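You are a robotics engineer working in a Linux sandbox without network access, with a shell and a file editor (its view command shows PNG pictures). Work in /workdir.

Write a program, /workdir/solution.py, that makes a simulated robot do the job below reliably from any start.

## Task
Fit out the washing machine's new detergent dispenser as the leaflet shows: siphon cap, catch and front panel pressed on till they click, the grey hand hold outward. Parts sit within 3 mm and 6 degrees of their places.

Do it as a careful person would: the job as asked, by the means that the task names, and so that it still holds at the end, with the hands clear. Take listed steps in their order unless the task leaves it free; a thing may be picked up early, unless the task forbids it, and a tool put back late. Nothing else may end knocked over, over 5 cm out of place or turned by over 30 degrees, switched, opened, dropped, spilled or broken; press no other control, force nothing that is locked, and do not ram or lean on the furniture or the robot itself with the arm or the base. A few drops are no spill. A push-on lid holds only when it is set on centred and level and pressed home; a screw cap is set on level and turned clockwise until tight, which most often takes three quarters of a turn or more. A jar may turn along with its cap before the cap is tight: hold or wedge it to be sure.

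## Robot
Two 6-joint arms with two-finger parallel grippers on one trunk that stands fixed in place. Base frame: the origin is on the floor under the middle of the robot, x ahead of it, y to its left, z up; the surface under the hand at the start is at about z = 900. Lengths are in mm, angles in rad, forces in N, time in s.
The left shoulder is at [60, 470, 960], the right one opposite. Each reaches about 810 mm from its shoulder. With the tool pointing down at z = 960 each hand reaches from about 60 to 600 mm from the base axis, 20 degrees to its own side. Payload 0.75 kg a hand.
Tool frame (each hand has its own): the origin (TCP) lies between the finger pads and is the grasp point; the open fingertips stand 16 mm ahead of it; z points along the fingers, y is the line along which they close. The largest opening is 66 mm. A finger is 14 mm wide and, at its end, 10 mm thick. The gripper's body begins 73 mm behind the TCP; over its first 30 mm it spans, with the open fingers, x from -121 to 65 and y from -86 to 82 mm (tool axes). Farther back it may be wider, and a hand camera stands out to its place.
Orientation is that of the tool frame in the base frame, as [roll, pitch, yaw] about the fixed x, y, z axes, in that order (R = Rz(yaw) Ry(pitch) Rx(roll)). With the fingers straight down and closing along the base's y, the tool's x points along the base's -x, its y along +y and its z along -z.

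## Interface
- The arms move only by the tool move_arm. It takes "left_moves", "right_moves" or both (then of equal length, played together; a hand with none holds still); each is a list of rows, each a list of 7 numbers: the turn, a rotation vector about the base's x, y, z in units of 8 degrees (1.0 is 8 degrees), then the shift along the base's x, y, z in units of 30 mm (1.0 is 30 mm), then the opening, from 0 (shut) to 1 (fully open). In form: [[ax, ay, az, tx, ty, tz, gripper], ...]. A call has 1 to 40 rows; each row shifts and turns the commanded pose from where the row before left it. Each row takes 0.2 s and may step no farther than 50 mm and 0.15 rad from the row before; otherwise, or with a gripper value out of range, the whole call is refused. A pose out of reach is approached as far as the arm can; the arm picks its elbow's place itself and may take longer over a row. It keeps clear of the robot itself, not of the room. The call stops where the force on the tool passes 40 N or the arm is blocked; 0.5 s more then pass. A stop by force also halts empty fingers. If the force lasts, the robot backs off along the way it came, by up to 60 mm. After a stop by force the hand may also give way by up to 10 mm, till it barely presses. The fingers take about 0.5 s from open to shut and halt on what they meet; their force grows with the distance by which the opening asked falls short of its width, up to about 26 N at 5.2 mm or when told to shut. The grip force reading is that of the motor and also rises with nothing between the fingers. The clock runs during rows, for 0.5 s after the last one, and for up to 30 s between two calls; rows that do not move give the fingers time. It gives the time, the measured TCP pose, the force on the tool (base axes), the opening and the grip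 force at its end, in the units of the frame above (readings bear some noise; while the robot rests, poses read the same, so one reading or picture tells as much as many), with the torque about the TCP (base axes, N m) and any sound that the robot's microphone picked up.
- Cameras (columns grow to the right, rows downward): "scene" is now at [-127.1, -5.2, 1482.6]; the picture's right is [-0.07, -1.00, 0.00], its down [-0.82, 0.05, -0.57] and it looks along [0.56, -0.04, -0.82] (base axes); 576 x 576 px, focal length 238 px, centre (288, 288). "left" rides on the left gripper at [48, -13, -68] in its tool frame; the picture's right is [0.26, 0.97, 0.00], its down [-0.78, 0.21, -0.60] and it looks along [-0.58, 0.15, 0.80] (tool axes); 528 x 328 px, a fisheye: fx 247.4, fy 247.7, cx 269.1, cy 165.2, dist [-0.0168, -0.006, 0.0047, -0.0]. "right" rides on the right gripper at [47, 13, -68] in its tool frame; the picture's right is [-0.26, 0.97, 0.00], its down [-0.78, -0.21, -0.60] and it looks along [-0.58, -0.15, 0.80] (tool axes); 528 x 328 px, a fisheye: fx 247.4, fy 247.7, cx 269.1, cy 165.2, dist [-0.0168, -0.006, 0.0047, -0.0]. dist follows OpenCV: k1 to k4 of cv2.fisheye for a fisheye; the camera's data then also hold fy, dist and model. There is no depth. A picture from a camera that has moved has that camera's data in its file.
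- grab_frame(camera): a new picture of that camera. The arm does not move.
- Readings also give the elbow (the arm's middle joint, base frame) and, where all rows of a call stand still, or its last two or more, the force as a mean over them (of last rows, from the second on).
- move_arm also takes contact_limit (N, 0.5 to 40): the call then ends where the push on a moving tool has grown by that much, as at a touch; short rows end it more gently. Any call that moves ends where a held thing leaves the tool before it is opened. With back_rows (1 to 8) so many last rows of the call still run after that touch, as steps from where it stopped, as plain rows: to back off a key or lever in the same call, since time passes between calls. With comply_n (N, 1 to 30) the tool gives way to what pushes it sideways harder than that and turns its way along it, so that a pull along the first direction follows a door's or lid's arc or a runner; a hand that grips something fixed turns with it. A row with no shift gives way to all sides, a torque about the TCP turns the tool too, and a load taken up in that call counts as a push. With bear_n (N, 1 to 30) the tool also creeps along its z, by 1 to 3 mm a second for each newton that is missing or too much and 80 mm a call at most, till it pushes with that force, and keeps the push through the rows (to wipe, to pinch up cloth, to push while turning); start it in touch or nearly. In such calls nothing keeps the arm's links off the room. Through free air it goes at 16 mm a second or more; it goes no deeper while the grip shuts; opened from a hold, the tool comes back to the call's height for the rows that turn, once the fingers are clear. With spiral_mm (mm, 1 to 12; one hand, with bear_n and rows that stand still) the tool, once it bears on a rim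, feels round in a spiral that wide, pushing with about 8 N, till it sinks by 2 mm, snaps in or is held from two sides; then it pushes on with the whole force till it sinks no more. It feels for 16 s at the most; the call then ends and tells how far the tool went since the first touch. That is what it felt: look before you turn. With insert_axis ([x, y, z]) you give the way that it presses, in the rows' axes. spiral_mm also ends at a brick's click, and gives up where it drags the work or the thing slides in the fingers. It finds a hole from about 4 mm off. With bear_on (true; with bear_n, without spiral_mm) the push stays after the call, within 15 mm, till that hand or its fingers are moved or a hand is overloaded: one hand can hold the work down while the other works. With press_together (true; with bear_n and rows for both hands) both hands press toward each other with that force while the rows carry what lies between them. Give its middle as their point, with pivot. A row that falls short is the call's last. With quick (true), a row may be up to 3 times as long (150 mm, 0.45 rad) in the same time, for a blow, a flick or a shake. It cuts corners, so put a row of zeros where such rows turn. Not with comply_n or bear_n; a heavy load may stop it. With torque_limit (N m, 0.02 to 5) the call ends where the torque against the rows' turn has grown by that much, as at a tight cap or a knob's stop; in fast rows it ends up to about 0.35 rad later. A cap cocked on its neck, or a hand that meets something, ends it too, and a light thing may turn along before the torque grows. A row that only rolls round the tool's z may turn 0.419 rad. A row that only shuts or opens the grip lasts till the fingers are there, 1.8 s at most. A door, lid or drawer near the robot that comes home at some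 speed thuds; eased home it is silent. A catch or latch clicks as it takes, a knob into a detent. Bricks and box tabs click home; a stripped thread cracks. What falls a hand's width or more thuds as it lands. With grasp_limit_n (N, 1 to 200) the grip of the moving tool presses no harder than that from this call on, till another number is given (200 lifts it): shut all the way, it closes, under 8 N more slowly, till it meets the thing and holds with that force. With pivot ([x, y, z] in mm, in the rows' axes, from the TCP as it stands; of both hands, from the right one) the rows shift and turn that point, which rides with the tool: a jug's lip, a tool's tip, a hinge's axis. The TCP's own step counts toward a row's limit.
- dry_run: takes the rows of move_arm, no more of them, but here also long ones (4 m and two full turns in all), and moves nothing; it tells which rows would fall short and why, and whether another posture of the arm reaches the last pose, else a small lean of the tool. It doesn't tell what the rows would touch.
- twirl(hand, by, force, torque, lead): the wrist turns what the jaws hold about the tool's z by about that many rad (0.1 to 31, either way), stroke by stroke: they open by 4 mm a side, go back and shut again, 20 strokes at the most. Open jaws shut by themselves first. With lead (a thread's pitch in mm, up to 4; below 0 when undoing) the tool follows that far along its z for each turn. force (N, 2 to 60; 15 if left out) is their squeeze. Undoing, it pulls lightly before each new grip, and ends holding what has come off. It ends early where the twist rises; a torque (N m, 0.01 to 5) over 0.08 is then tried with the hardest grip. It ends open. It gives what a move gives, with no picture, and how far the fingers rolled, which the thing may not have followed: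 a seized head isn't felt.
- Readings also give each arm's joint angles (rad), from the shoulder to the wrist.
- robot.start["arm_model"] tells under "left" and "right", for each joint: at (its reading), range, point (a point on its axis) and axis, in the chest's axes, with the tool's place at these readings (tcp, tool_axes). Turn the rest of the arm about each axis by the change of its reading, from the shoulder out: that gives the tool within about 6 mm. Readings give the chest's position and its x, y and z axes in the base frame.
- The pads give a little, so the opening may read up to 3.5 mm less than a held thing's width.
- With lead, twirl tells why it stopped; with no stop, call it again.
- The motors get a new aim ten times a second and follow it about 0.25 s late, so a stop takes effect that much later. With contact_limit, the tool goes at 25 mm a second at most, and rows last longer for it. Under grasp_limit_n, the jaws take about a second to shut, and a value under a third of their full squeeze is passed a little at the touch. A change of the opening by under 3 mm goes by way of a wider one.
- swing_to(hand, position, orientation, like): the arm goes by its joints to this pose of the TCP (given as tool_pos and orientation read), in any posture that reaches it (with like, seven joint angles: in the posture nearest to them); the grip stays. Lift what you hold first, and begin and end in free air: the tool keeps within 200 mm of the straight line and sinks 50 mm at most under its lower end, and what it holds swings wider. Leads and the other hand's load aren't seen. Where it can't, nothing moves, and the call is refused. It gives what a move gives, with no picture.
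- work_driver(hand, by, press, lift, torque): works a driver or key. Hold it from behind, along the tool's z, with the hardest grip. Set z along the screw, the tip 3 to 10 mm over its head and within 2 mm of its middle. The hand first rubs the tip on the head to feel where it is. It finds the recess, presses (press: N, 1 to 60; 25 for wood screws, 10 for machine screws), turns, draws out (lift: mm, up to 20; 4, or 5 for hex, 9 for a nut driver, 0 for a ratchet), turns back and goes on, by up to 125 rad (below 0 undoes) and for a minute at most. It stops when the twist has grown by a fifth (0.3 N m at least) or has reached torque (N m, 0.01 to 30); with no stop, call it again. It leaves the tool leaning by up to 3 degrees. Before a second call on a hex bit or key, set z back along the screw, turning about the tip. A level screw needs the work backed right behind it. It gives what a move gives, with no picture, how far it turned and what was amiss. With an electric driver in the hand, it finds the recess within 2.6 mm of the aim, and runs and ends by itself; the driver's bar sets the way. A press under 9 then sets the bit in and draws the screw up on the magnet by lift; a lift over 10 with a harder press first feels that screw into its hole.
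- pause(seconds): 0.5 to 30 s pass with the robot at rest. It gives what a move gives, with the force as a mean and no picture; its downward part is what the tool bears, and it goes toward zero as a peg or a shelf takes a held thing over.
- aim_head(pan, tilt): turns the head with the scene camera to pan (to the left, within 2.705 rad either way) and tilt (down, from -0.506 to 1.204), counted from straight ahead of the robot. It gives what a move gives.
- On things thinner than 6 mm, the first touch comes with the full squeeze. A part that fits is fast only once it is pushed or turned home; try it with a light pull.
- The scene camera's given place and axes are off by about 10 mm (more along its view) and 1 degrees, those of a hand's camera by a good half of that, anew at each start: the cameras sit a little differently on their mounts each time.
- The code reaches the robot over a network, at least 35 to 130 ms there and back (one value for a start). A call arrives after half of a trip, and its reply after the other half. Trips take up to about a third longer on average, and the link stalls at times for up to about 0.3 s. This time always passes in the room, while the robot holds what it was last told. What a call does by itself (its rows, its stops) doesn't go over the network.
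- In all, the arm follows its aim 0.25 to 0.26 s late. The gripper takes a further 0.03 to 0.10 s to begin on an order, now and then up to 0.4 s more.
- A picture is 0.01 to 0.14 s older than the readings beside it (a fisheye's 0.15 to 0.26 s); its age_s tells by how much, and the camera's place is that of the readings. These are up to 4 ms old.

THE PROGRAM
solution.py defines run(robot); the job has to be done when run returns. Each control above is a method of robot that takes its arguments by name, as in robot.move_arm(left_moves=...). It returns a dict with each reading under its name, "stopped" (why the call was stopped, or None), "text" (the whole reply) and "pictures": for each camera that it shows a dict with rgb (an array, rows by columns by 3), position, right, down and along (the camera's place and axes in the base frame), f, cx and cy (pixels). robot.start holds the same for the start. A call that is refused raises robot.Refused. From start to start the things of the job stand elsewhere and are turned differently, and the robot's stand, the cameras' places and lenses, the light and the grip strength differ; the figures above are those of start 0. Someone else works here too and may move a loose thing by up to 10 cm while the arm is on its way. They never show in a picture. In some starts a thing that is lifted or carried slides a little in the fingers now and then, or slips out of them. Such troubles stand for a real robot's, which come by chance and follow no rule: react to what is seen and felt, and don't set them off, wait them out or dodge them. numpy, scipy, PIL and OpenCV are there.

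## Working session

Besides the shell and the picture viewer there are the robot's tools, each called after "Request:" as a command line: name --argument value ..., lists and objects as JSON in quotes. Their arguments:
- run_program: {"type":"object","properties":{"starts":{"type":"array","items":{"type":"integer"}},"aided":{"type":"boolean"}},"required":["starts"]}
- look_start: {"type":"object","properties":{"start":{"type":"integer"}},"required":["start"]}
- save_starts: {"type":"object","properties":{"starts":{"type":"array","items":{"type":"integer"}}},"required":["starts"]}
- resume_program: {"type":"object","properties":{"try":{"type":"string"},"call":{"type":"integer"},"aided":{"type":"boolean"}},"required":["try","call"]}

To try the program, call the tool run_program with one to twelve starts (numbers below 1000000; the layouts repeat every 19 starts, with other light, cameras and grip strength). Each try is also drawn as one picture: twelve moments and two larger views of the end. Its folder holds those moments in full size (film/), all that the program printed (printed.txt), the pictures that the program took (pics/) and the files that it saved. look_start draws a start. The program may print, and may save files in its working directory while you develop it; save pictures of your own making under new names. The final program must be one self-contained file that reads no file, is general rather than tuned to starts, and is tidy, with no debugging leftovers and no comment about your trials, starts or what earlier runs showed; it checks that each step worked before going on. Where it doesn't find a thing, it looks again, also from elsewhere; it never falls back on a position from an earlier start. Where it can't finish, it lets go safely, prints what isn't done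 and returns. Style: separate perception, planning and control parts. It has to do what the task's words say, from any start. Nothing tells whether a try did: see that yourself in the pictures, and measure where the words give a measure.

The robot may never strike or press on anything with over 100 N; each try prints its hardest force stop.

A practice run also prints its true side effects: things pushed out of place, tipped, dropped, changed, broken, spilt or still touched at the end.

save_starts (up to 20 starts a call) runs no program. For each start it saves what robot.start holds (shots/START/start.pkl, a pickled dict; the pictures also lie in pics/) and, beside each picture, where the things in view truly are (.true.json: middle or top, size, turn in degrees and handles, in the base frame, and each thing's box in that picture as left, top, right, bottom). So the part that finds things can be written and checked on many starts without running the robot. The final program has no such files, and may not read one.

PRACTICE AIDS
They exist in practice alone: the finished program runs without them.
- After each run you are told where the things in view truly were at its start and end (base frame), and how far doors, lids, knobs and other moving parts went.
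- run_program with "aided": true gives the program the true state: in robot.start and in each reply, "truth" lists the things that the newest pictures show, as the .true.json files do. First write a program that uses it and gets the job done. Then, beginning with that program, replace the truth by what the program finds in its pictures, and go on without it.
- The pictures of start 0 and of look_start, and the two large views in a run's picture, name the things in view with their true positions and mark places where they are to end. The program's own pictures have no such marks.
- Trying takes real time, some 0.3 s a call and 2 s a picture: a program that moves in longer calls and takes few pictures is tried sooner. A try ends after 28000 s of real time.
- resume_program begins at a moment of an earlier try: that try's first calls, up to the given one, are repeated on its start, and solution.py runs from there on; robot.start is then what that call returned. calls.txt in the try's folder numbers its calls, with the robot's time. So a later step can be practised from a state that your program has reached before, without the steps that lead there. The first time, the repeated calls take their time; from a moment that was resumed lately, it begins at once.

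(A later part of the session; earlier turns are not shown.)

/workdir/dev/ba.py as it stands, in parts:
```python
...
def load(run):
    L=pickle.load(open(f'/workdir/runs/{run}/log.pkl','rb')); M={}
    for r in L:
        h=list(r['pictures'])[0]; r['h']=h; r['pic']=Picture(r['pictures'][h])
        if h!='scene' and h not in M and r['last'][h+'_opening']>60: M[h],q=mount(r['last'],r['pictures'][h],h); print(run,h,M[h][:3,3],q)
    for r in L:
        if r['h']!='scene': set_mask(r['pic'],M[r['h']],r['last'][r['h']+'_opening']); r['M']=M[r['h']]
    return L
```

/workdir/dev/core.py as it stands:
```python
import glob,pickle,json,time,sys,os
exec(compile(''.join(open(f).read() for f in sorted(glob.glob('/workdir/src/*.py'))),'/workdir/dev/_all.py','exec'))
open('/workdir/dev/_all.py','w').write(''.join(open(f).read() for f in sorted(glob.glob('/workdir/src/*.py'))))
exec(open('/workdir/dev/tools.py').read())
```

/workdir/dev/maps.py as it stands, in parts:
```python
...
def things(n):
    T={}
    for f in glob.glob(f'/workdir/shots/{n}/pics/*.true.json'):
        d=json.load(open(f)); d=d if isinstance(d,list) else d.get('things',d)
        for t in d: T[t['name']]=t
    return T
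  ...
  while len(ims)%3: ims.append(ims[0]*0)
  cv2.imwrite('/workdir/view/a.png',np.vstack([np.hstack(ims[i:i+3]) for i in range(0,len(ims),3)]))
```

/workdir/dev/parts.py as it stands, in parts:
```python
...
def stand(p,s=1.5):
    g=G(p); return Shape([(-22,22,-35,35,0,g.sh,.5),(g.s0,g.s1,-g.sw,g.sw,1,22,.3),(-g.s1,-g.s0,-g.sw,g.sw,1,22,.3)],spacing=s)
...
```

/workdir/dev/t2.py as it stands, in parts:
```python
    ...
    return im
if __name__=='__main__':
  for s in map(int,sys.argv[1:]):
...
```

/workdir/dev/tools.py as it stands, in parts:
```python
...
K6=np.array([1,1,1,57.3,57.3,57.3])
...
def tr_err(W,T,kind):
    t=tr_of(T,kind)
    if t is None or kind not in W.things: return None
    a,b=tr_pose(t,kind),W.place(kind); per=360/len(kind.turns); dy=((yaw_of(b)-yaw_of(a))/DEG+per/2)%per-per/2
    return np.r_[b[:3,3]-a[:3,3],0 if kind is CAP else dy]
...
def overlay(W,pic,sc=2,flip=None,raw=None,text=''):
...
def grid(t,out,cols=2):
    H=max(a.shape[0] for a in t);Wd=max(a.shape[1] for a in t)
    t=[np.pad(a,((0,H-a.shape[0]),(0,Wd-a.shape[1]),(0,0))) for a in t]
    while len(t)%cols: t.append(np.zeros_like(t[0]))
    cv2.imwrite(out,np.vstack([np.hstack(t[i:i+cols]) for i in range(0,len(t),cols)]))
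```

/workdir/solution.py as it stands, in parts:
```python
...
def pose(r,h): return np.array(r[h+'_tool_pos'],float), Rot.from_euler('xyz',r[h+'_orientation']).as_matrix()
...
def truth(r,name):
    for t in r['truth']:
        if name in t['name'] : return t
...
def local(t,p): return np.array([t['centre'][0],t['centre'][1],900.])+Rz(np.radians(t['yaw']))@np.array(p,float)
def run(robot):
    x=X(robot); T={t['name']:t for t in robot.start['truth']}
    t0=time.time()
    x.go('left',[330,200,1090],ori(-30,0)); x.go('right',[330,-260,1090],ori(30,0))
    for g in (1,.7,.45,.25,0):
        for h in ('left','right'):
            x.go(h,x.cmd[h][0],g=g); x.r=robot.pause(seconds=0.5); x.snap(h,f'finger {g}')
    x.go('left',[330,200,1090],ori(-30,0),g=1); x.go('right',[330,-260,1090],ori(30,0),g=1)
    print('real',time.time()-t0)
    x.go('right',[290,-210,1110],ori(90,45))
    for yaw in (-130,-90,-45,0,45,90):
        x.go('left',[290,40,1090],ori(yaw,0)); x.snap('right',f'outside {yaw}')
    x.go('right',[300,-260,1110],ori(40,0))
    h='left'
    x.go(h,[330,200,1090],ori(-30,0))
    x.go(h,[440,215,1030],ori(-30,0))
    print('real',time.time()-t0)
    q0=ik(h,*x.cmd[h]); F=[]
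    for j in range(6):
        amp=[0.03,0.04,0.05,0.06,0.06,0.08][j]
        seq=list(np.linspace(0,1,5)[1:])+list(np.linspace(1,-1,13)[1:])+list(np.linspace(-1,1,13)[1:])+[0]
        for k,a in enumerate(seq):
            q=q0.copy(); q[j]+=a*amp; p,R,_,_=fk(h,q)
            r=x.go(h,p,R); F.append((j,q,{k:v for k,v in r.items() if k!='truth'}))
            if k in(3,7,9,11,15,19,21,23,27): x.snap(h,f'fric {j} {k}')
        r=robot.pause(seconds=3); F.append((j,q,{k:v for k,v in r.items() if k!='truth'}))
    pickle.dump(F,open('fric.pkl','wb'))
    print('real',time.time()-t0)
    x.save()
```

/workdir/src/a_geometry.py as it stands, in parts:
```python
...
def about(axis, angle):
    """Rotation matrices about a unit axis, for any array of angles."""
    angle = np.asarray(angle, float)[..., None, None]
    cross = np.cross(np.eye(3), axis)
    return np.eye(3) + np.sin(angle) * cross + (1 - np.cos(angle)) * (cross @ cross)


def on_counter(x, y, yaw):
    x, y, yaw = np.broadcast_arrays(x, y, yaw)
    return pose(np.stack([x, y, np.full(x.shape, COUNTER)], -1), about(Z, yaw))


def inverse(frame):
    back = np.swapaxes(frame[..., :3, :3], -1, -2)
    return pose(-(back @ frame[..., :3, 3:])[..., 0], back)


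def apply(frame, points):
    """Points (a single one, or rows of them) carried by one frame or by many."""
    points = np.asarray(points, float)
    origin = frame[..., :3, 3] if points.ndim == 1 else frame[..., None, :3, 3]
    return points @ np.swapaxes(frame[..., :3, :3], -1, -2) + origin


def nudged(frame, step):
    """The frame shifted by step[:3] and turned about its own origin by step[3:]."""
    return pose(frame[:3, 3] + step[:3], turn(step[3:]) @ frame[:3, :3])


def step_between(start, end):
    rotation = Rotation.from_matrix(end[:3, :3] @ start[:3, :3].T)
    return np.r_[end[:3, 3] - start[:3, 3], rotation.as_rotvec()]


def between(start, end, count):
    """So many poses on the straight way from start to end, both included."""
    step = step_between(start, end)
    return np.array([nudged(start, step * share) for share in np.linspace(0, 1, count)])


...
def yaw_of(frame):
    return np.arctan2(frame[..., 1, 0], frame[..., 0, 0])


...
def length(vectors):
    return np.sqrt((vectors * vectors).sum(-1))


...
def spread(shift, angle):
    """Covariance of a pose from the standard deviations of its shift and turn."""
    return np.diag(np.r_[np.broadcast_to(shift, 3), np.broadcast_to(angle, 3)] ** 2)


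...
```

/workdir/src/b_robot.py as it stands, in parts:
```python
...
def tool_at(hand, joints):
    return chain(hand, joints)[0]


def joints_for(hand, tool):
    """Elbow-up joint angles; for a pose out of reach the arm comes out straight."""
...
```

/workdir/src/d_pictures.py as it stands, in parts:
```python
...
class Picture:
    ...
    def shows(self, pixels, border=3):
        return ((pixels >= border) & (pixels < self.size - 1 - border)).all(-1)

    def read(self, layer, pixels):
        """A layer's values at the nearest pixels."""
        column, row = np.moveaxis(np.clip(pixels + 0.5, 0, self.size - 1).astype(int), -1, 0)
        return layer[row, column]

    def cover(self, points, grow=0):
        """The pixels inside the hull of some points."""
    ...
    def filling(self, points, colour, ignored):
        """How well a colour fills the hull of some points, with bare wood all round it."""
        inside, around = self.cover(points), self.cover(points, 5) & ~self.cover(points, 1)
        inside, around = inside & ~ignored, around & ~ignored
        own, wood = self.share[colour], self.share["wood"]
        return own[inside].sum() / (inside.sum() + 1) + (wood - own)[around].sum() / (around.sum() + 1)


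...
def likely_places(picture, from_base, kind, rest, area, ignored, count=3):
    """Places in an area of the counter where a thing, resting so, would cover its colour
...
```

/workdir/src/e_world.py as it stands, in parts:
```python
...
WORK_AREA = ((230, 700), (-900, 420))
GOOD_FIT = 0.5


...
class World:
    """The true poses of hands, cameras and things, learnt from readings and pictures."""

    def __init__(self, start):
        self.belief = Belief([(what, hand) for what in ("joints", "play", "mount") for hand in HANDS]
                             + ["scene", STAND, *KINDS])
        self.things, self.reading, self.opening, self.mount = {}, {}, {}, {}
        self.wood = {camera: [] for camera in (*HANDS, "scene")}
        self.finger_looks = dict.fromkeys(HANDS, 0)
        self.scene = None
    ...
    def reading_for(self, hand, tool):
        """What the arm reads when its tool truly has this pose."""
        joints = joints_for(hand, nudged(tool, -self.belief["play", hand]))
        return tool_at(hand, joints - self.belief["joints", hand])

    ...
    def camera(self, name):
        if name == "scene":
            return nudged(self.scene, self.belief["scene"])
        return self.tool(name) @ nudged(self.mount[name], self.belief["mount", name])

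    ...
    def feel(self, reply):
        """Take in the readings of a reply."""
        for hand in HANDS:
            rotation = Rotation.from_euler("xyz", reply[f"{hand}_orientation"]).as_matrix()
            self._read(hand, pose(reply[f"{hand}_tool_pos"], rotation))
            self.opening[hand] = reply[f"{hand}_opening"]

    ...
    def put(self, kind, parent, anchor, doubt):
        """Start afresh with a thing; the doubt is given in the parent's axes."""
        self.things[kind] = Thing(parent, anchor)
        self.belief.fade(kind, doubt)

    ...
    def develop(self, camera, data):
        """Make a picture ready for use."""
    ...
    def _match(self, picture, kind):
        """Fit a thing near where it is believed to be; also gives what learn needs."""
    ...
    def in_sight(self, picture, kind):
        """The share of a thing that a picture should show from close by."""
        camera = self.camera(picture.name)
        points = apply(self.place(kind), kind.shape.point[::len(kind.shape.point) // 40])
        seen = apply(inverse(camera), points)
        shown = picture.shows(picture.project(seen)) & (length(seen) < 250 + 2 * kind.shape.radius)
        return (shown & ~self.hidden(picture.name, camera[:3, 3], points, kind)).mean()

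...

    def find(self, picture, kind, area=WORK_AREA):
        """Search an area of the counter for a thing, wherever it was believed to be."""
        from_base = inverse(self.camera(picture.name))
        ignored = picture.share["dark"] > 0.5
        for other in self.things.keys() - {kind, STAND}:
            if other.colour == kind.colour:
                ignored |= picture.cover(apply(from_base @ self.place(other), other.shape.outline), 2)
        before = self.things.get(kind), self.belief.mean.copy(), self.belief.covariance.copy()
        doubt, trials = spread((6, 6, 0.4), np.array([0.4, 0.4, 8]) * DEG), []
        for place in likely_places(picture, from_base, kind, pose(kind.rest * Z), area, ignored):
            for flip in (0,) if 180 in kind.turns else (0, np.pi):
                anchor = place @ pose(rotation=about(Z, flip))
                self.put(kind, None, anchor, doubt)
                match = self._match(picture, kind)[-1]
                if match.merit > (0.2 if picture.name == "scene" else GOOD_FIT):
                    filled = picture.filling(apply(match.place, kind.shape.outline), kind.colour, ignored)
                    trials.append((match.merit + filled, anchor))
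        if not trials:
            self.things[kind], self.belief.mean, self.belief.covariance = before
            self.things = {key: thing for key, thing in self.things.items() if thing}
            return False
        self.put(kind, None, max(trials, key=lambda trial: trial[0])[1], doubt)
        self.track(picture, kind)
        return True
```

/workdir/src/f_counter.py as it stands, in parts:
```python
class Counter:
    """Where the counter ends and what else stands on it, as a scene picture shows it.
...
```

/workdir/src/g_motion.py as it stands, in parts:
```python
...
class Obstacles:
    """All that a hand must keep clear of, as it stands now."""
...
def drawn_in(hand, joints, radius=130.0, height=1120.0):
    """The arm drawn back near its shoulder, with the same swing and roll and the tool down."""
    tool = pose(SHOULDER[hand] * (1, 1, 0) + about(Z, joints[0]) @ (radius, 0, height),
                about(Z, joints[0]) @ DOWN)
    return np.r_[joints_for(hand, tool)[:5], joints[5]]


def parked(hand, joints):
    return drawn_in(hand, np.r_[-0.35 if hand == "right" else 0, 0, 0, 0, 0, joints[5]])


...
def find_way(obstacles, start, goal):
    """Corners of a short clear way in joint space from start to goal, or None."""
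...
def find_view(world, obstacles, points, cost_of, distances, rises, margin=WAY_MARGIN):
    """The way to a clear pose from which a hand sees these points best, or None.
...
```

```bash
cd /workdir && cat > src/i_arms.py <<'E'
# =============================================================================
# Control: the arms
# =============================================================================
FRICTION = np.array([3.5, 18, 6, 3, 5, 7]) * 1e-3  # how far each joint trails its command
ROW_SHIFT, ROW_TURN, MOST_ROWS = 30.0, 8 * DEG, 40


class Arms:
    """Moves the soft arms, commanding each joint ahead by what its friction will hold back."""

    def __init__(self, robot, world):
        self.robot, self.world = robot, world
        self.command = dict(world.reading)
        self.sag = {hand: np.zeros(6) for hand in HANDS}
        self.grip = {hand: min(1.0, world.opening[hand] / FULLY_OPEN) for hand in HANDS}
        self.reply = robot.start

    def joints(self, hand):
        return joints_for(hand, self.world.reading[hand])

    def _call(self, hand, steps, **options):
        rows = [[*map(float, np.r_[step[3:] / ROW_TURN, step[:3] / ROW_SHIFT]), self.grip[hand]]
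                for step in steps]
        self.reply = self.robot.move_arm(**{f"{hand}_moves": rows}, **options)
        self.world.feel(self.reply)
        for step in steps:
            self.command[hand] = nudged(self.command[hand], step)
        if self.reply["stopped"] or "out of reach" in self.reply["text"]:
            self.command[hand] = tool_at(hand, self.joints(hand) + self.sag[hand])
            return False
        return True

    def drive(self, hand, aims, pace, rest=1, **options):
        """Command these joint angles in turn, at so many mm a row; False if it was stopped."""
        start, steps = joints_for(hand, self.command[hand]), []
        for aim in aims:
            tools = tool_at(hand, np.linspace(start, aim, 9))
            longest = np.max([(length(step[:3]) / pace, length(step[3:]) / min(0.13, pace / 150))
                              for step in map(step_between, tools, tools[1:])])
            tools = tool_at(hand, np.linspace(start, aim, 2 + int(8 * longest)))
            steps += map(step_between, tools, tools[1:])
            start = aim
        steps += [np.zeros(6)] * rest
        return all(self._call(hand, steps[first:first + MOST_ROWS], **options)
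                   for first in range(0, len(steps), MOST_ROWS))

    def follow(self, hand, way, pace=35.0, free=True, **options):
        """Go through joint angles, given as the arm reads them."""
        before = now = self.joints(hand)
        lead, aims = joints_for(hand, self.command[hand]) - now - self.sag[hand], []
        for joints in way:
            lead = np.where(np.abs(joints - now) > 7e-4, FRICTION * np.sign(joints - now), lead)
            aims.append(joints + lead + self.sag[hand])
            now = joints
        went = self.drive(hand, aims, pace, **options)
        if went and free:
            moved = np.abs(self.joints(hand) - before) > 1e-3
            self.sag[hand] += 0.7 * moved * (way[-1] - self.joints(hand))
        return went

    def travel(self, hand, way, pace=35.0):
        """Go along a planned way of true joint angles."""
        return self.follow(hand, way[1:] - self.world.belief["joints", hand], pace)

    def move(self, hand, tools, pace=15.0, **options):
        """Bring the tool truly through these poses, on straight lines."""
        start, way = self.world.tool(hand), []
        for tool in tools:
            way += list(between(start, tool, 2 + int(length(tool[:3, 3] - start[:3, 3]) / 20))[1:])
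            start = tool
        return self.follow(hand, [joints_for(hand, self.world.reading_for(hand, tool))
                                  for tool in way], pace, **options)

    def miss(self, hand, goal, point=PAD):
        """How far a point that rides with the tool is from its goal, sideways and in height,
        and by what angle the tool is off."""
        tool = self.world.tool(hand)
        shift = apply(tool, point) - apply(goal, point)
        return length(shift[:2]), shift[2], length(step_between(goal, tool)[3:])

    def settle(self, hand, goal, point=PAD, sideways=0.8, height=2.0, tries=5):
        """Move to a pose and correct till the tool rests there."""
        for _ in range(tries):
            aside, over, angle = self.miss(hand, goal, point)
            if aside < sideways and abs(over) < height and angle < 1.2 * DEG:
                return True
            self.move(hand, [goal], pace=10.0)
        return self.miss(hand, goal, point)[0] < 2 * sideways

    def open_to(self, hand, opening):
        self.grip[hand] = float(np.clip(opening / FULLY_OPEN, 0, 1))
        self._call(hand, [np.zeros(6)] * 3)


E
cat > src/j_skills.py <<'E'
# =============================================================================
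# Control: looking and handling
# =============================================================================
class Setback(Exception):
    """A step did not go as planned; the job goes on from a fresh look."""


class Eyes:
    """Takes the pictures, and moves arms and head for them."""

    def __init__(self, robot, world, arms):
        self.robot, self.world, self.arms = robot, world, arms
        self.overview, self.counter = None, None

    def picture(self, camera):
        return self.world.develop(camera, self.robot.grab_frame(camera=camera)["pictures"][camera])

    def obstacles(self, hand, **options):
        return Obstacles(self.world, self.counter, hand, **options)

    def go(self, hand, joints, pace=35.0):
        """Travel to true joint angles by a clear way."""
        for _ in range(3):
            way = find_way(self.obstacles(hand), joints_for(hand, self.world.tool(hand)), joints)
            if way is None:
                break
            if self.arms.travel(hand, way, pace):
                return
        raise Setback(f"the {hand} hand found no clear way")

    def park(self, hand):
        goal = parked(hand, self.arms.joints(hand))
        if length(goal - self.arms.joints(hand)) > 0.15:
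            self.go(hand, goal)

    def first_look(self):
        """Draw both arms straight back, out of the head's view, and look the counter over."""
        for hand in HANDS:
            joints = self.arms.joints(hand)
            self.arms.follow(hand, [drawn_in(hand, joints), parked(hand, joints)])
        self.world.feel(self.robot.aim_head(pan=0.0, tilt=0.85))
        self.look_over()

    def look_over(self):
        """Look for every thing with the head's camera and map the counter."""
        world, self.overview = self.world, self.picture("scene")
        for kind in KINDS:
            if kind not in world.things:
                world.find(self.overview, kind)
        self.counter = Counter(world, self.overview)

    def look(self, hand):
        """Take a picture with a hand and update every loose thing that it shows."""
        world, picture = self.world, self.picture(hand)
        for kind in KINDS:
            if kind not in world.things:
                world.find(picture, kind)
            elif world.in_sight(picture, kind) > 0.5:
                world.locate(picture, kind)
        return picture

    def view(self, hand, points, distances, rises, margin=WAY_MARGIN, cost_of=lambda eyes: 0):
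        """Bring a hand's camera to where it sees these points; False if it can't."""
        way = find_view(self.world, self.obstacles(hand), points, cost_of, distances, rises, margin)
        return way is not None and self.arms.travel(hand, way)

    def survey(self):
        """Look closely at every thing that was so far only seen from afar."""
        world = self.world
        for kind in KINDS:
            for rises in ((55, 65), (40, 75)):
                if kind not in world.things or world.things[kind].seen:
                    break
                points = apply(world.place(kind), kind.shape.balls[:, :3])
                hand = min(HANDS, key=lambda hand: length(points.mean(0) - SHOULDER[hand]))
                if self.view(hand, points, (200, 240, 280), rises, margin=40):
                    self.look(hand)
        self.counter = Counter(world, self.overview)


E
python3 - <<'E'
p='/workdir/src/e_world.py'; s=open(p).read()
old=s[s.index("    def find(self"):]
new='''    def locate(self, picture, kind):
        """Track a thing, or search round its place if that fails or it was not yet seen closely."""
        if self.things[kind].parent is not None:
            return self.track(picture, kind)
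        if self.things[kind].seen and self.track(picture, kind):
            return True
        x, y = self.place(kind)[:2, 3]
        return self.find(picture, kind, ((x - 130, x + 130), (y - 130, y + 130)))

    def find(self, picture, kind, area=WORK_AREA):
        """Search an area of the counter for a thing, wherever it was believed to be."""
        from_base = inverse(self.camera(picture.name))
        ignored = picture.share["dark"] > 0.5
        for other in self.things.keys() - {kind, STAND}:
            if other.colour == kind.colour:
                ignored |= picture.cover(apply(from_base @ self.place(other), other.shape.outline), 2)

        def rating():
            match = self._match(picture, kind)[-1]
            if match.merit < (0.2 if picture.name == "scene" else GOOD_FIT) or match.count < 8:
                return -np.inf
            return match.merit + picture.filling(apply(match.place, kind.shape.outline), kind.colour, ignored)

        best = self._snapshot()
        top = rating() + 0.03 if kind in self.things else -np.inf
        for place in likely_places(picture, from_base, kind, pose(kind.rest * Z), area, ignored):
            for flip in (0,) if 180 in kind.turns else (0, np.pi):
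                self.put(kind, None, place @ pose(rotation=about(Z, flip)), FOUND_DOUBT)
                self._stand_under(kind)
                if (rated := rating()) > top:
                    top, best = rated, self._snapshot()
        self.things, self.belief.mean, self.belief.covariance = best
        if top > -np.inf:
            self.track(picture, kind)
            self._stand_under(kind)
        return top > -np.inf

    def _snapshot(self):
        return dict(self.things), self.belief.mean.copy(), self.belief.covariance.copy()

    def _stand_under(self, kind):
        """A flap that is upright on the counter is in its stand."""
        if kind is FLAP:
            place = self.place(FLAP)
            self.put(STAND, None, on_counter(*place[:2, 3], yaw_of(place)), FOUND_DOUBT)


'''
s=s.replace(old,new)
s=s.replace("GOOD_FIT = 0.5\n","FOUND_DOUBT = spread((6, 6, 0.4), np.array([0.4, 0.4, 8]) * DEG)\nGOOD_FIT = 0.5\n")
open(p,'w').write(s)
E
cat > dev/harness.py <<'E'
# ---- dev harness
import pickle,time,traceback,json
np.set_printoptions(suppress=True,precision=1,linewidth=190)
class Recorder:
    def __init__(s,robot):
        s.robot=robot; s.Refused=robot.Refused; s.start=robot.start; s.log=[('start',{},s.slim(robot.start))]; s.truth={t['name']:t for t in robot.start.get('truth',[])}; s.last=robot.start
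    def slim(s,r):
        r=dict(r)
        if 'pictures' in r: r['pictures']={c:{**p,'rgb':cv2.imencode('.png',p['rgb'],[cv2.IMWRITE_PNG_COMPRESSION,1])[1]} for c,p in r['pictures'].items()}
        return r
    def __getattr__(s,name):
        def call(**k):
            r=getattr(s.robot,name)(**k); s.log.append((name,k,s.slim(r)))
            if name=='grab_frame': s.fresh=r.get('truth',[]); s.truth.update({t['name']:t for t in s.fresh})
            else:
                s.last=r; extra=[l for l in r['text'].split('\n') if not l.startswith(('time_s','left_','right_','chest','head pan','left joints allow','right joints allow'))]
                if extra or r['stopped']: print(f'   [{len(s.log)-1}] !!',r['stopped'],extra)
            return r
        return call
REC=None
def say(*a): print(f"[{len(REC.log)-1} t={REC.last['time_s']:.0f}]",*a)
def _hook():
    track0=World.track
    def track(self,picture,kind):
        m0=World._match; got=[]
        def m(self,p,k): r=m0(self,p,k); got.append(r); return r
        World._match=m
        try: ok=track0(self,picture,kind)
        finally: World._match=m0
        g,pr,sl,ma=got[-1]; e=tr_err(self,REC.fresh,kind) if getattr(REC,'fresh',None) else None
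        say(f'  see {picture.name:5s} {kind.name[:9]:9s} {"ok " if ok else "NO "} q={ma.quality:.2f} s={ma.surprise:.0f} n={ma.count} d={length(ma.place[:3,3]):.0f} step',step_between(g,ma.place)*K6,'err',e)
        if PICS is not None: PICS(self,picture,kind,ma)
        return ok
    World.track=track
PICS=None
def run(robot):
    global REC
    REC=robot if isinstance(robot,Recorder) else Recorder(robot); _hook(); t=time.process_time()
    try: job(REC)
    except Exception: traceback.print_exc(file=sys.stdout)
    print('cpu',round(time.process_time()-t),'calls',len(REC.log))
    if not hasattr(REC,'replay'): pickle.dump(REC.log,open('log.pkl','wb'))
E
cat > dev/build.py <<'E'
import glob,sys
src=''.join(open(f).read() for f in sorted(glob.glob('/workdir/src/*.py')))
if len(sys.argv)==1: out=src.rstrip()+'\n'
else:
    out=src.replace('def run(robot)','def job(robot)')+'\nimport sys,glob\n'+open('/workdir/dev/tools.py').read()+'\n'+open('/workdir/dev/harness.py').read()
    if sys.argv[1]!='dev': out+=open(sys.argv[1]).read()
open('/workdir/solution.py','w').write(out); compile(out,'s','exec'); print(len(out.split('\n')),'lines')
E
cat > dev/job1.py <<'E'
def job(robot):
    world=World(robot.start); arms=Arms(robot,world); eyes=Eyes(robot,world,arms)
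    for h in HANDS: world.develop(h,robot.start['pictures'][h])
    eyes.first_look(); say('edge',eyes.counter.edge,list(world.things))
    eyes.survey(); say('edge',eyes.counter.edge)
    for k in KINDS: say(k,world.things[k].seen if k in world.things else None,tr_err(world,robot.truth.values(),k))
    for h in HANDS: eyes.park(h)
    globals().update(W=world,E=eyes)
E
python3 dev/build.py dev/job1.py
```

```text
1367 lines
```

Request:
run_program --starts '[0,5]' --aided true

```text
start 0: the program ran to its end; ended at 57 s after 12 calls; force stops 0; side effects: none; picture: runs/006_start0/film.png
truly, at the start (base frame, mm): white detergent dispenser middle [466.0, 134.0, 925.0], turned -81.0 degrees; blue liquid flap middle [387.0, -419.0, 936.0], turned -62.0 degrees; purple softener cover middle [465.0, -284.0, 914.0], turned -147.0 degrees; blue siphon cap middle [472.0, -160.0, 926.0], turned -77.0 degrees; green release catch middle [366.0, -334.0, 911.0], turned -116.0 degrees; dispenser front panel middle [343.0, -120.0, 934.0], turned -158.0 degrees; leaflet middle [405.0, 531.0, 1033.0], turned -89.0 degrees; spare mop pad middle [615.0, 547.0, 905.0]; flap stand middle [387.0, -420.0, 911.0], turned -62.0 degrees; oven mode dial middle [249.0, -360.0, 798.0], turned to 0.0 degrees (shut 0.0, open 270.0); floor spray bottle trigger middle [632.0, 197.0, 1114.0], turned to -0.0 degrees (shut 0.0, open 20.0); floor spray bottle head middle [639.0, 167.0, 1036.0], turned -78.0 degrees; floor spray bottle middle [640.0, 160.0, 1003.0], turned -78.0 degrees; sponge middle [630.0, -370.0, 916.0]
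truly, at the end (base frame, mm): white detergent dispenser middle [466.0, 134.0, 925.0], turned -81.0 degrees; blue liquid flap middle [387.0, -419.0, 936.0], turned -62.0 degrees; purple softener cover middle [465.0, -284.0, 914.0], turned -147.0 degrees; blue siphon cap middle [472.0, -160.0, 926.0], turned -77.0 degrees; green release catch middle [366.0, -334.0, 911.0], turned -116.0 degrees; dispenser front panel middle [343.0, -120.0, 934.0], turned -158.0 degrees; leaflet middle [405.0, 531.0, 1033.0], turned -89.0 degrees; flap stand middle [387.0, -420.0, 911.0], turned -62.0 degrees; oven mode dial middle [249.0, -360.0, 798.0], turned to 0.0 degrees (shut 0.0, open 270.0); oven temperature dial middle [249.0, -700.0, 798.0], turned to 0.0 degrees (shut 0.0, open 260.0)
truly, parts that move: oven mode dial turns from 0 (shut) to 270 (open) degrees: 0 at the start, 0 to 0 on the way, 0 at the end; floor spray bottle trigger turns from 0 (shut) to 20 (open) degrees: -0 at the start, -0 to -0 on the way, -0 at the end; oven temperature dial turns from 0 (shut) to 260 (open) degrees: 0 at the start, 0 to 0 on the way, 0 at the end; top drawer slides from 0 (shut) to 475 (open) mm: 0 at the start, 0 to 0 on the way, 0 at the end
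[4 t=9]   see scene dispenser ok  q=0.78 s=1 n=266 d=862 step [-3.7  3.1 -7.   0.3  1.2  0.9] err [34.2 -1.1 -0.  -0.8]
[4 t=9]   see scene front pan ok  q=0.81 s=0 n=75 d=769 step [-0.7  0.2 -1.9  0.  -2.  -2.6] err [28.3  0.7  0.  -0.3]
[4 t=9]   see scene cover     ok  q=0.75 s=1 n=32 d=893 step [-1.  -0.6  0.1 -0.  -3.9 -4.5] err [30.3 -2.3  0.  -2.6]
[4 t=9]   see scene catch     NO  q=0.50 s=1 n=18 d=846 step [-3.6  1.6  0.5  0.1  1.3  1.7] err [29.  -5.   0.  29.9]
[4 t=9]   see scene siphon ca ok  q=0.74 s=0 n=18 d=867 step [ 1.7 -1.9  1.6  0.   0.  -0. ] err [29.9 -3.3  0.   0. ]
[4 t=9]   see scene flap      ok  q=0.58 s=4 n=21 d=878 step [ 5.8 -8.9  2.3 -0.1 -2.1 -2.8] err [14.5  6.2  0.  -5.3]
[4 t=9] edge 303.62711864406776 [dispenser, front panel, cover, catch, siphon cap, flap, flap stand]
[6 t=22]   see left  dispenser ok  q=0.76 s=7 n=832 d=266 step [ 3.  -4.3  0.   1.5 -6.9  4.4] err [-3.6  1.   0.   2.4]
[8 t=34]   see right front pan ok  q=0.70 s=4 n=202 d=211 step [21.7 -8.6 -7.5  1.5 -0.9  3.7] err [  9.7  -7.9   0.  177.9]
[8 t=34]   see right catch     ok  q=0.56 s=18 n=55 d=290 step [ -4.4 -23.2 -13.6   1.4 -16.3  23.3] err [20.1 -5.3 -0.   6.2]
[8 t=34]   see right siphon ca ok  q=0.74 s=6 n=56 d=293 step [  1.5 -10.2  -6.5   0.3   0.2  -0.6] err [22.  -2.9 -0.   0. ]
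[10 t=44]   see right cover     ok  q=0.79 s=17 n=129 d=245 step [-13.2   0.6  -2.8  -0.4   1.7  -3.9] err [19.3 -5.4  0.  -0.4]
[10 t=44]   see right catch     ok  q=0.53 s=2 n=64 d=240 step [-1.   0.1  1.7 -0.1 -0.9  1.8] err [17.6 -3.1 -0.1  1.6]
[10 t=44]   see right flap      ok  q=0.56 s=8 n=61 d=294 step [-2.   6.6  8.2  0.3  3.3 -4. ] err [13.2 -2.2 -0.1 -1.3]
[10 t=44] edge 296.1694915254237
[10 t=44] dispenser 1 [-3.6  1.   0.   2.4]
[10 t=44] front panel 1 [ 17.5  -2.7   0.1 179.5]
[10 t=44] cover 1 [17.9 -6.8  0.2 -1.3]
[10 t=44] catch 2 [15.  -2.9 -0.1  0.5]
[10 t=44] siphon cap 1 [21.2 -5.5  0.   0. ]
[10 t=44] flap 1 [13.2 -2.2 -0.1 -1.3]
cpu 30 calls 13

start 5: the program ran to its end; ended at 54 s after 10 calls; force stops 0; side effects: none; picture: runs/006_start5/film.png
truly, at the start (base frame, mm): white detergent dispenser middle [524.0, 182.0, 925.0], turned 14.0 degrees; blue liquid flap middle [593.0, -220.0, 936.0], turned -98.0 degrees; purple softener cover middle [474.0, -350.0, 914.0], turned 116.0 degrees; blue siphon cap middle [445.0, -187.0, 926.0], turned 69.0 degrees; green release catch middle [496.0, -234.0, 911.0], turned -88.0 degrees; dispenser front panel middle [556.0, -70.0, 934.0], turned -94.0 degrees; oven mode dial middle [349.0, -310.0, 798.0], turned to 0.0 degrees (shut 0.0, open 270.0); flap stand middle [593.0, -220.0, 911.0], turned -98.0 degrees
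truly, at the end (base frame, mm): white detergent dispenser middle [524.0, 182.0, 925.0], turned 14.0 degrees; blue liquid flap middle [593.0, -220.0, 936.0], turned -98.0 degrees; purple softener cover middle [474.0, -350.0, 914.0], turned 116.0 degrees; blue siphon cap middle [445.0, -187.0, 926.0], turned 69.0 degrees; green release catch middle [496.0, -234.0, 911.0], turned -88.0 degrees; dispenser front panel middle [556.0, -70.0, 934.0], turned -94.0 degrees; leaflet middle [508.0, 596.0, 1033.0], turned -92.0 degrees; oven temperature dial middle [349.0, -650.0, 798.0], turned to 0.0 degrees (shut 0.0, open 260.0); oven mode dial middle [349.0, -310.0, 798.0], turned to 0.0 degrees (shut 0.0, open 270.0)
truly, parts that move: oven mode dial turns from 0 (shut) to 270 (open) degrees: 0 at the start, 0 to 0 on the way, 0 at the end; oven temperature dial turns from 0 (shut) to 260 (open) degrees: 0 at the start, 0 to 0 on the way, 0 at the end; floor spray bottle trigger turns from 0 (shut) to 20 (open) degrees: -0 at the start, -0 to -0 on the way, -0 at the end; top drawer slides from 0 (shut) to 475 (open) mm: 0 at the start, 0 to 0 on the way, 0 at the end; second drawer slides from 0 (shut) to 475 (open) mm: 0 at the start, 0 to 0 on the way, 0 at the end
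[4 t=12]   see scene dispenser ok  q=0.72 s=6 n=299 d=899 step [  9.7  16.5 -20.2   0.5   0.7   0.4] err [27.5 19.9 -0.   0.3]
[4 t=12]   see scene front pan ok  q=0.78 s=1 n=67 d=898 step [ 3.2 -2.6  1.6  0.  -0.1  0.1] err [21.6 19.6  0.  -0.1]
[4 t=12]   see scene cover     ok  q=0.82 s=0 n=43 d=898 step [-0.5  0.7  0.7 -0.   0.9  1.3] err [17.7 21.9 -0.  -0.9]
[4 t=12]   see scene catch     ok  q=0.69 s=0 n=20 d=878 step [-0.4  1.  -0.3  0.   0.8  0.9] err [18.1 21.3 -0.   0.7]
[4 t=12]   see scene siphon ca ok  q=0.80 s=0 n=23 d=834 step [-0.6 -0.4  0.9  0.1 -0.   0. ] err [19.4 19.6 -0.   0. ]
[4 t=12]   see scene flap      ok  q=0.72 s=0 n=17 d=940 step [ 0.7 -0.4  0.1 -0.  -2.9 -3.4] err [15.4 21.4  0.  -0.2]
[4 t=12] edge 390.2372881355932 [dispenser, front panel, cover, catch, siphon cap, flap, flap stand]
[6 t=25]   see left  dispenser ok  q=0.60 s=5 n=721 d=205 step [ -5.4 -20.9  -7.4   0.2   1.7  -1.3] err [14.8  3.3 -0.  -0.3]
[8 t=36]   see right front pan ok  q=0.68 s=2 n=217 d=274 step [-4.3 -0.6 -0.1  0.9 -0.6 -1.6] err [ 1.7  5.1  0.  -0.2]
[8 t=36]   see right cover     ok  q=0.75 s=13 n=23 d=282 step [ -4.6  -9.7 -19.8   0.8  -0.1   0. ] err [14.3 18.   0.   1.6]
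[8 t=36]   see right catch     ok  q=0.68 s=11 n=62 d=236 step [-1.9 -4.5 -3.9  0.1  1.5 -0.4] err [10.9 16.  -0.   1.5]
[8 t=36]   see right siphon ca ok  q=0.81 s=8 n=32 d=208 step [-0.6 -3.1 -5.  -0.   1.  -0.4] err [11.6 14.6  0.   0. ]
[8 t=36]   see right flap      ok  q=0.73 s=1 n=47 d=287 step [-1.5  0.  -0.1  0.1 -0.3 -0.2] err [12.2 15.7 -0.   0.2]
[8 t=36] edge 386.0
[8 t=36] dispenser 1 [14.8  3.3 -0.  -0.3]
[8 t=36] front panel 1 [11.8 15.2  0.2  0.6]
[8 t=36] cover 1 [13.  17.8 -0.1  0. ]
[8 t=36] catch 1 [11.3 16.5 -0.1  0.5]
[8 t=36] siphon cap 1 [11.4 14.8  0.1  0. ]
[8 t=36] flap 1 [12.2 15.7 -0.   0.2]
cpu 26 calls 11
```

```bash
cd /workdir && python3 - <<'E'
p='dev/harness.py'; s=open(p).read()
s=s.replace("""def say(*a): print(f"[{len(REC.log)-1} t={REC.last['time_s']:.0f}]",*a)""","""OUT=None
def say(*a): print(f"[{len(REC.log)-1} t={REC.last['time_s']:.0f}]",*a,file=OUT,flush=True)""")
s=s.replace("print(f'   [{len(s.log)-1}] !!',r['stopped'],extra)","say('   !!',r['stopped'],extra)")
s=s.replace("""    global REC
""","""    global REC,OUT
    if not isinstance(robot,Recorder): OUT=open('log.txt','w')
""")
open(p,'w').write(s)
E
cat > dev/replay.py <<'E'
"""replay.py RUN [job.py] [-p first:last] : feeds recorded replies to the present code."""
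import sys,glob
args=sys.argv[1:]; RUN=glob.glob(f'/workdir/runs/{args[0]}*')[0]; JOB=[a for a in args if a.endswith('.py')]
src=''.join(open(f).read() for f in sorted(glob.glob('/workdir/src/*.py')))
src=src.replace('def run(robot)','def job(robot)')+'\nimport sys,glob\n'+open('/workdir/dev/tools.py').read()+'\n'+open('/workdir/dev/harness.py').read()+''.join(open(j).read() for j in JOB)
open('/workdir/dev/_all.py','w').write(src); exec(compile(src,'/workdir/dev/_all.py','exec'))
def fat(r):
    r=dict(r)
    if 'pictures' in r: r['pictures']={c:{**p,'rgb':cv2.imdecode(p['rgb'],1)} for c,p in r['pictures'].items()}
    return r
class End(BaseException): pass
class Fake:
    Refused=RuntimeError
    def __init__(s): s.L=pickle.load(open(RUN+'/log.pkl','rb')); s.start=fat(s.L[0][2]); s.i=0
    def __getattr__(s,name):
        def call(**k):
            s.i+=1
            if s.i>=min(len(s.L),LAST+1) or s.L[s.i][0]!=name: print('replay ends at',s.i,name); raise End
            return fat(s.L[s.i][2])
        return call
FIRST,LAST=map(int,args[args.index('-p')+1].split(':')) if '-p' in args else (10**6,10**6)
ims={}
def PICS(W,pic,kind,ma):
    n=len(REC.log)-1
    if n>=FIRST: ims[n]=overlay(W,pic,1.8 if pic.name!='scene' else 1.03,text=f'{n} {pic.name} {kind} q={ma.quality:.2f}')
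if __name__=='__main__':
    R=Recorder(Fake()); R.replay=True; R.slim=lambda r:None
    try: run(R)
    except End: pass
    if ims: grid(list(ims.values())[-8:],'/workdir/view/a.png',2)
E
python3 dev/replay.py 006_start0 dev/job1.py -p 0:20 | tail -3
```

```text
Traceback (most recent call last):
  File "/workdir/dev/replay.py", line 27, in <module>
    R=Recorder(Fake()); R.replay=True; R.slim=lambda r:None
               ~~~~^^
  File "/workdir/dev/replay.py", line 14, in __init__
    def __init__(s): s.L=pickle.load(open(RUN+'/log.pkl','rb')); s.start=fat(s.L[0][2]); s.i=0
                                     ~~~~^^^^^^^^^^^^^^^^^^^^^
FileNotFoundError: [Errno 2] No such file or directory: '/workdir/runs/006_start0/log.pkl'
```

View /workdir/view/a.png

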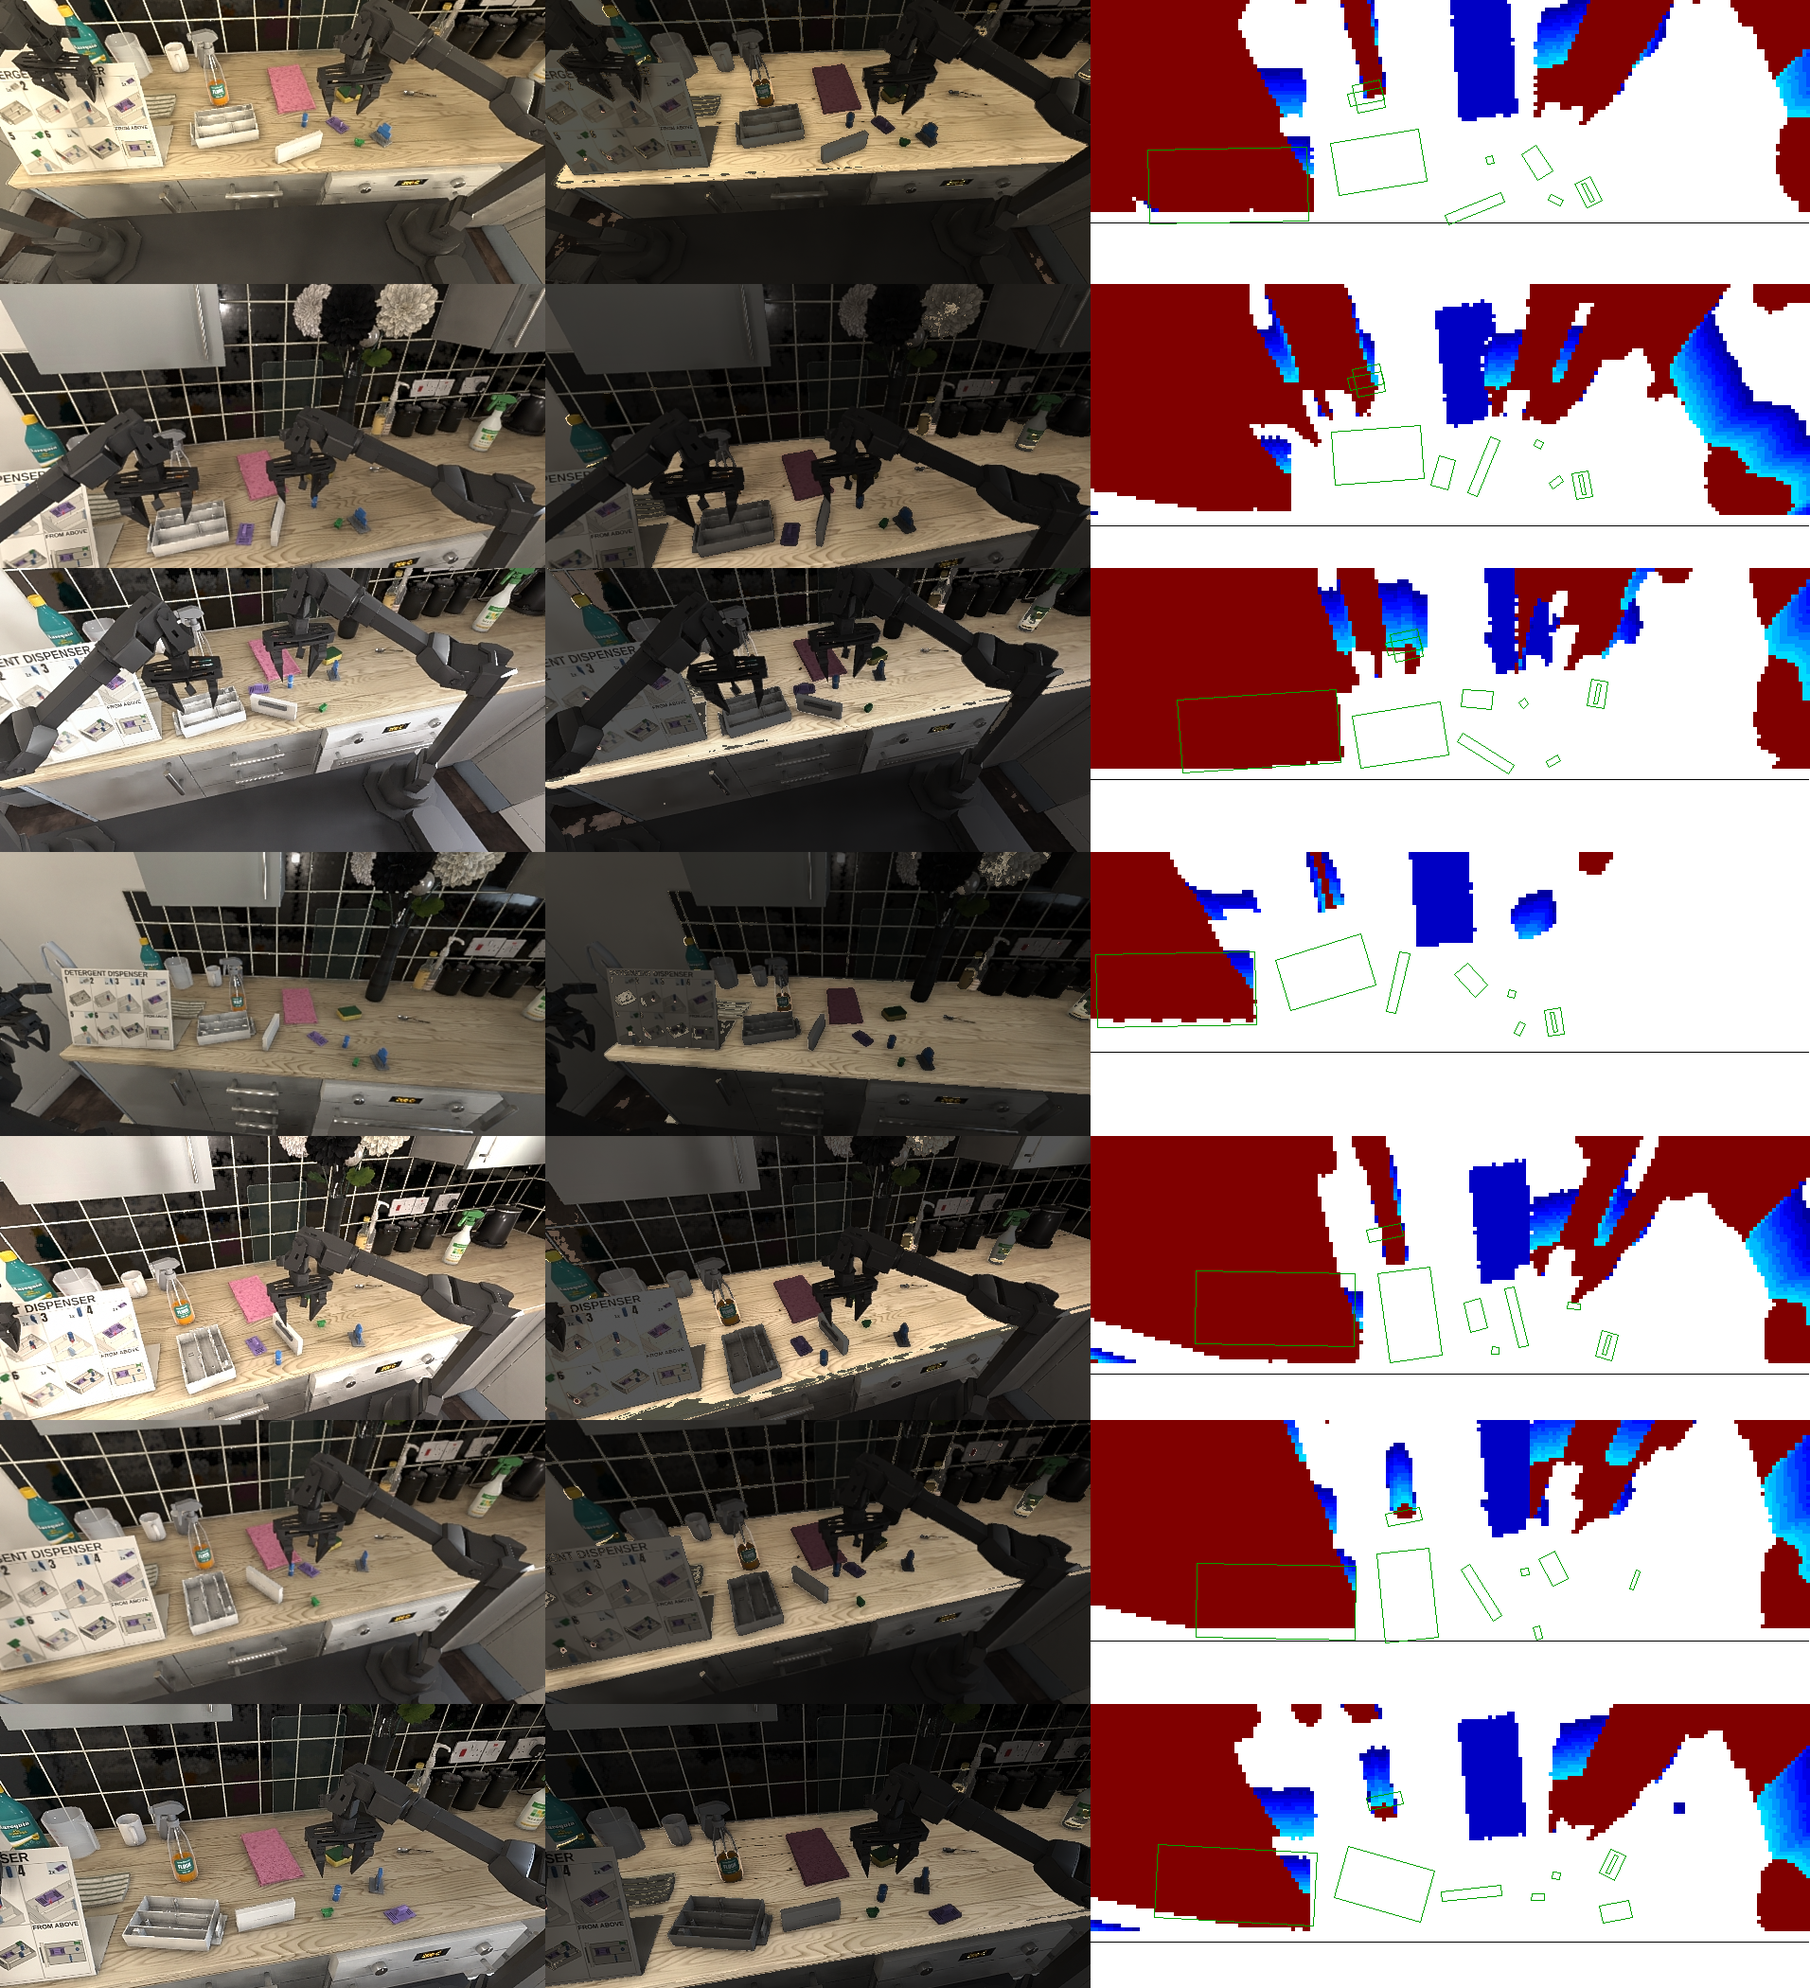

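```bash
cd /workdir && sed -i "s/if not hasattr(REC,'replay')/if OUT is not None/" dev/harness.py && python3 dev/build.py dev/job1.py
```

```text
1369 lines
```

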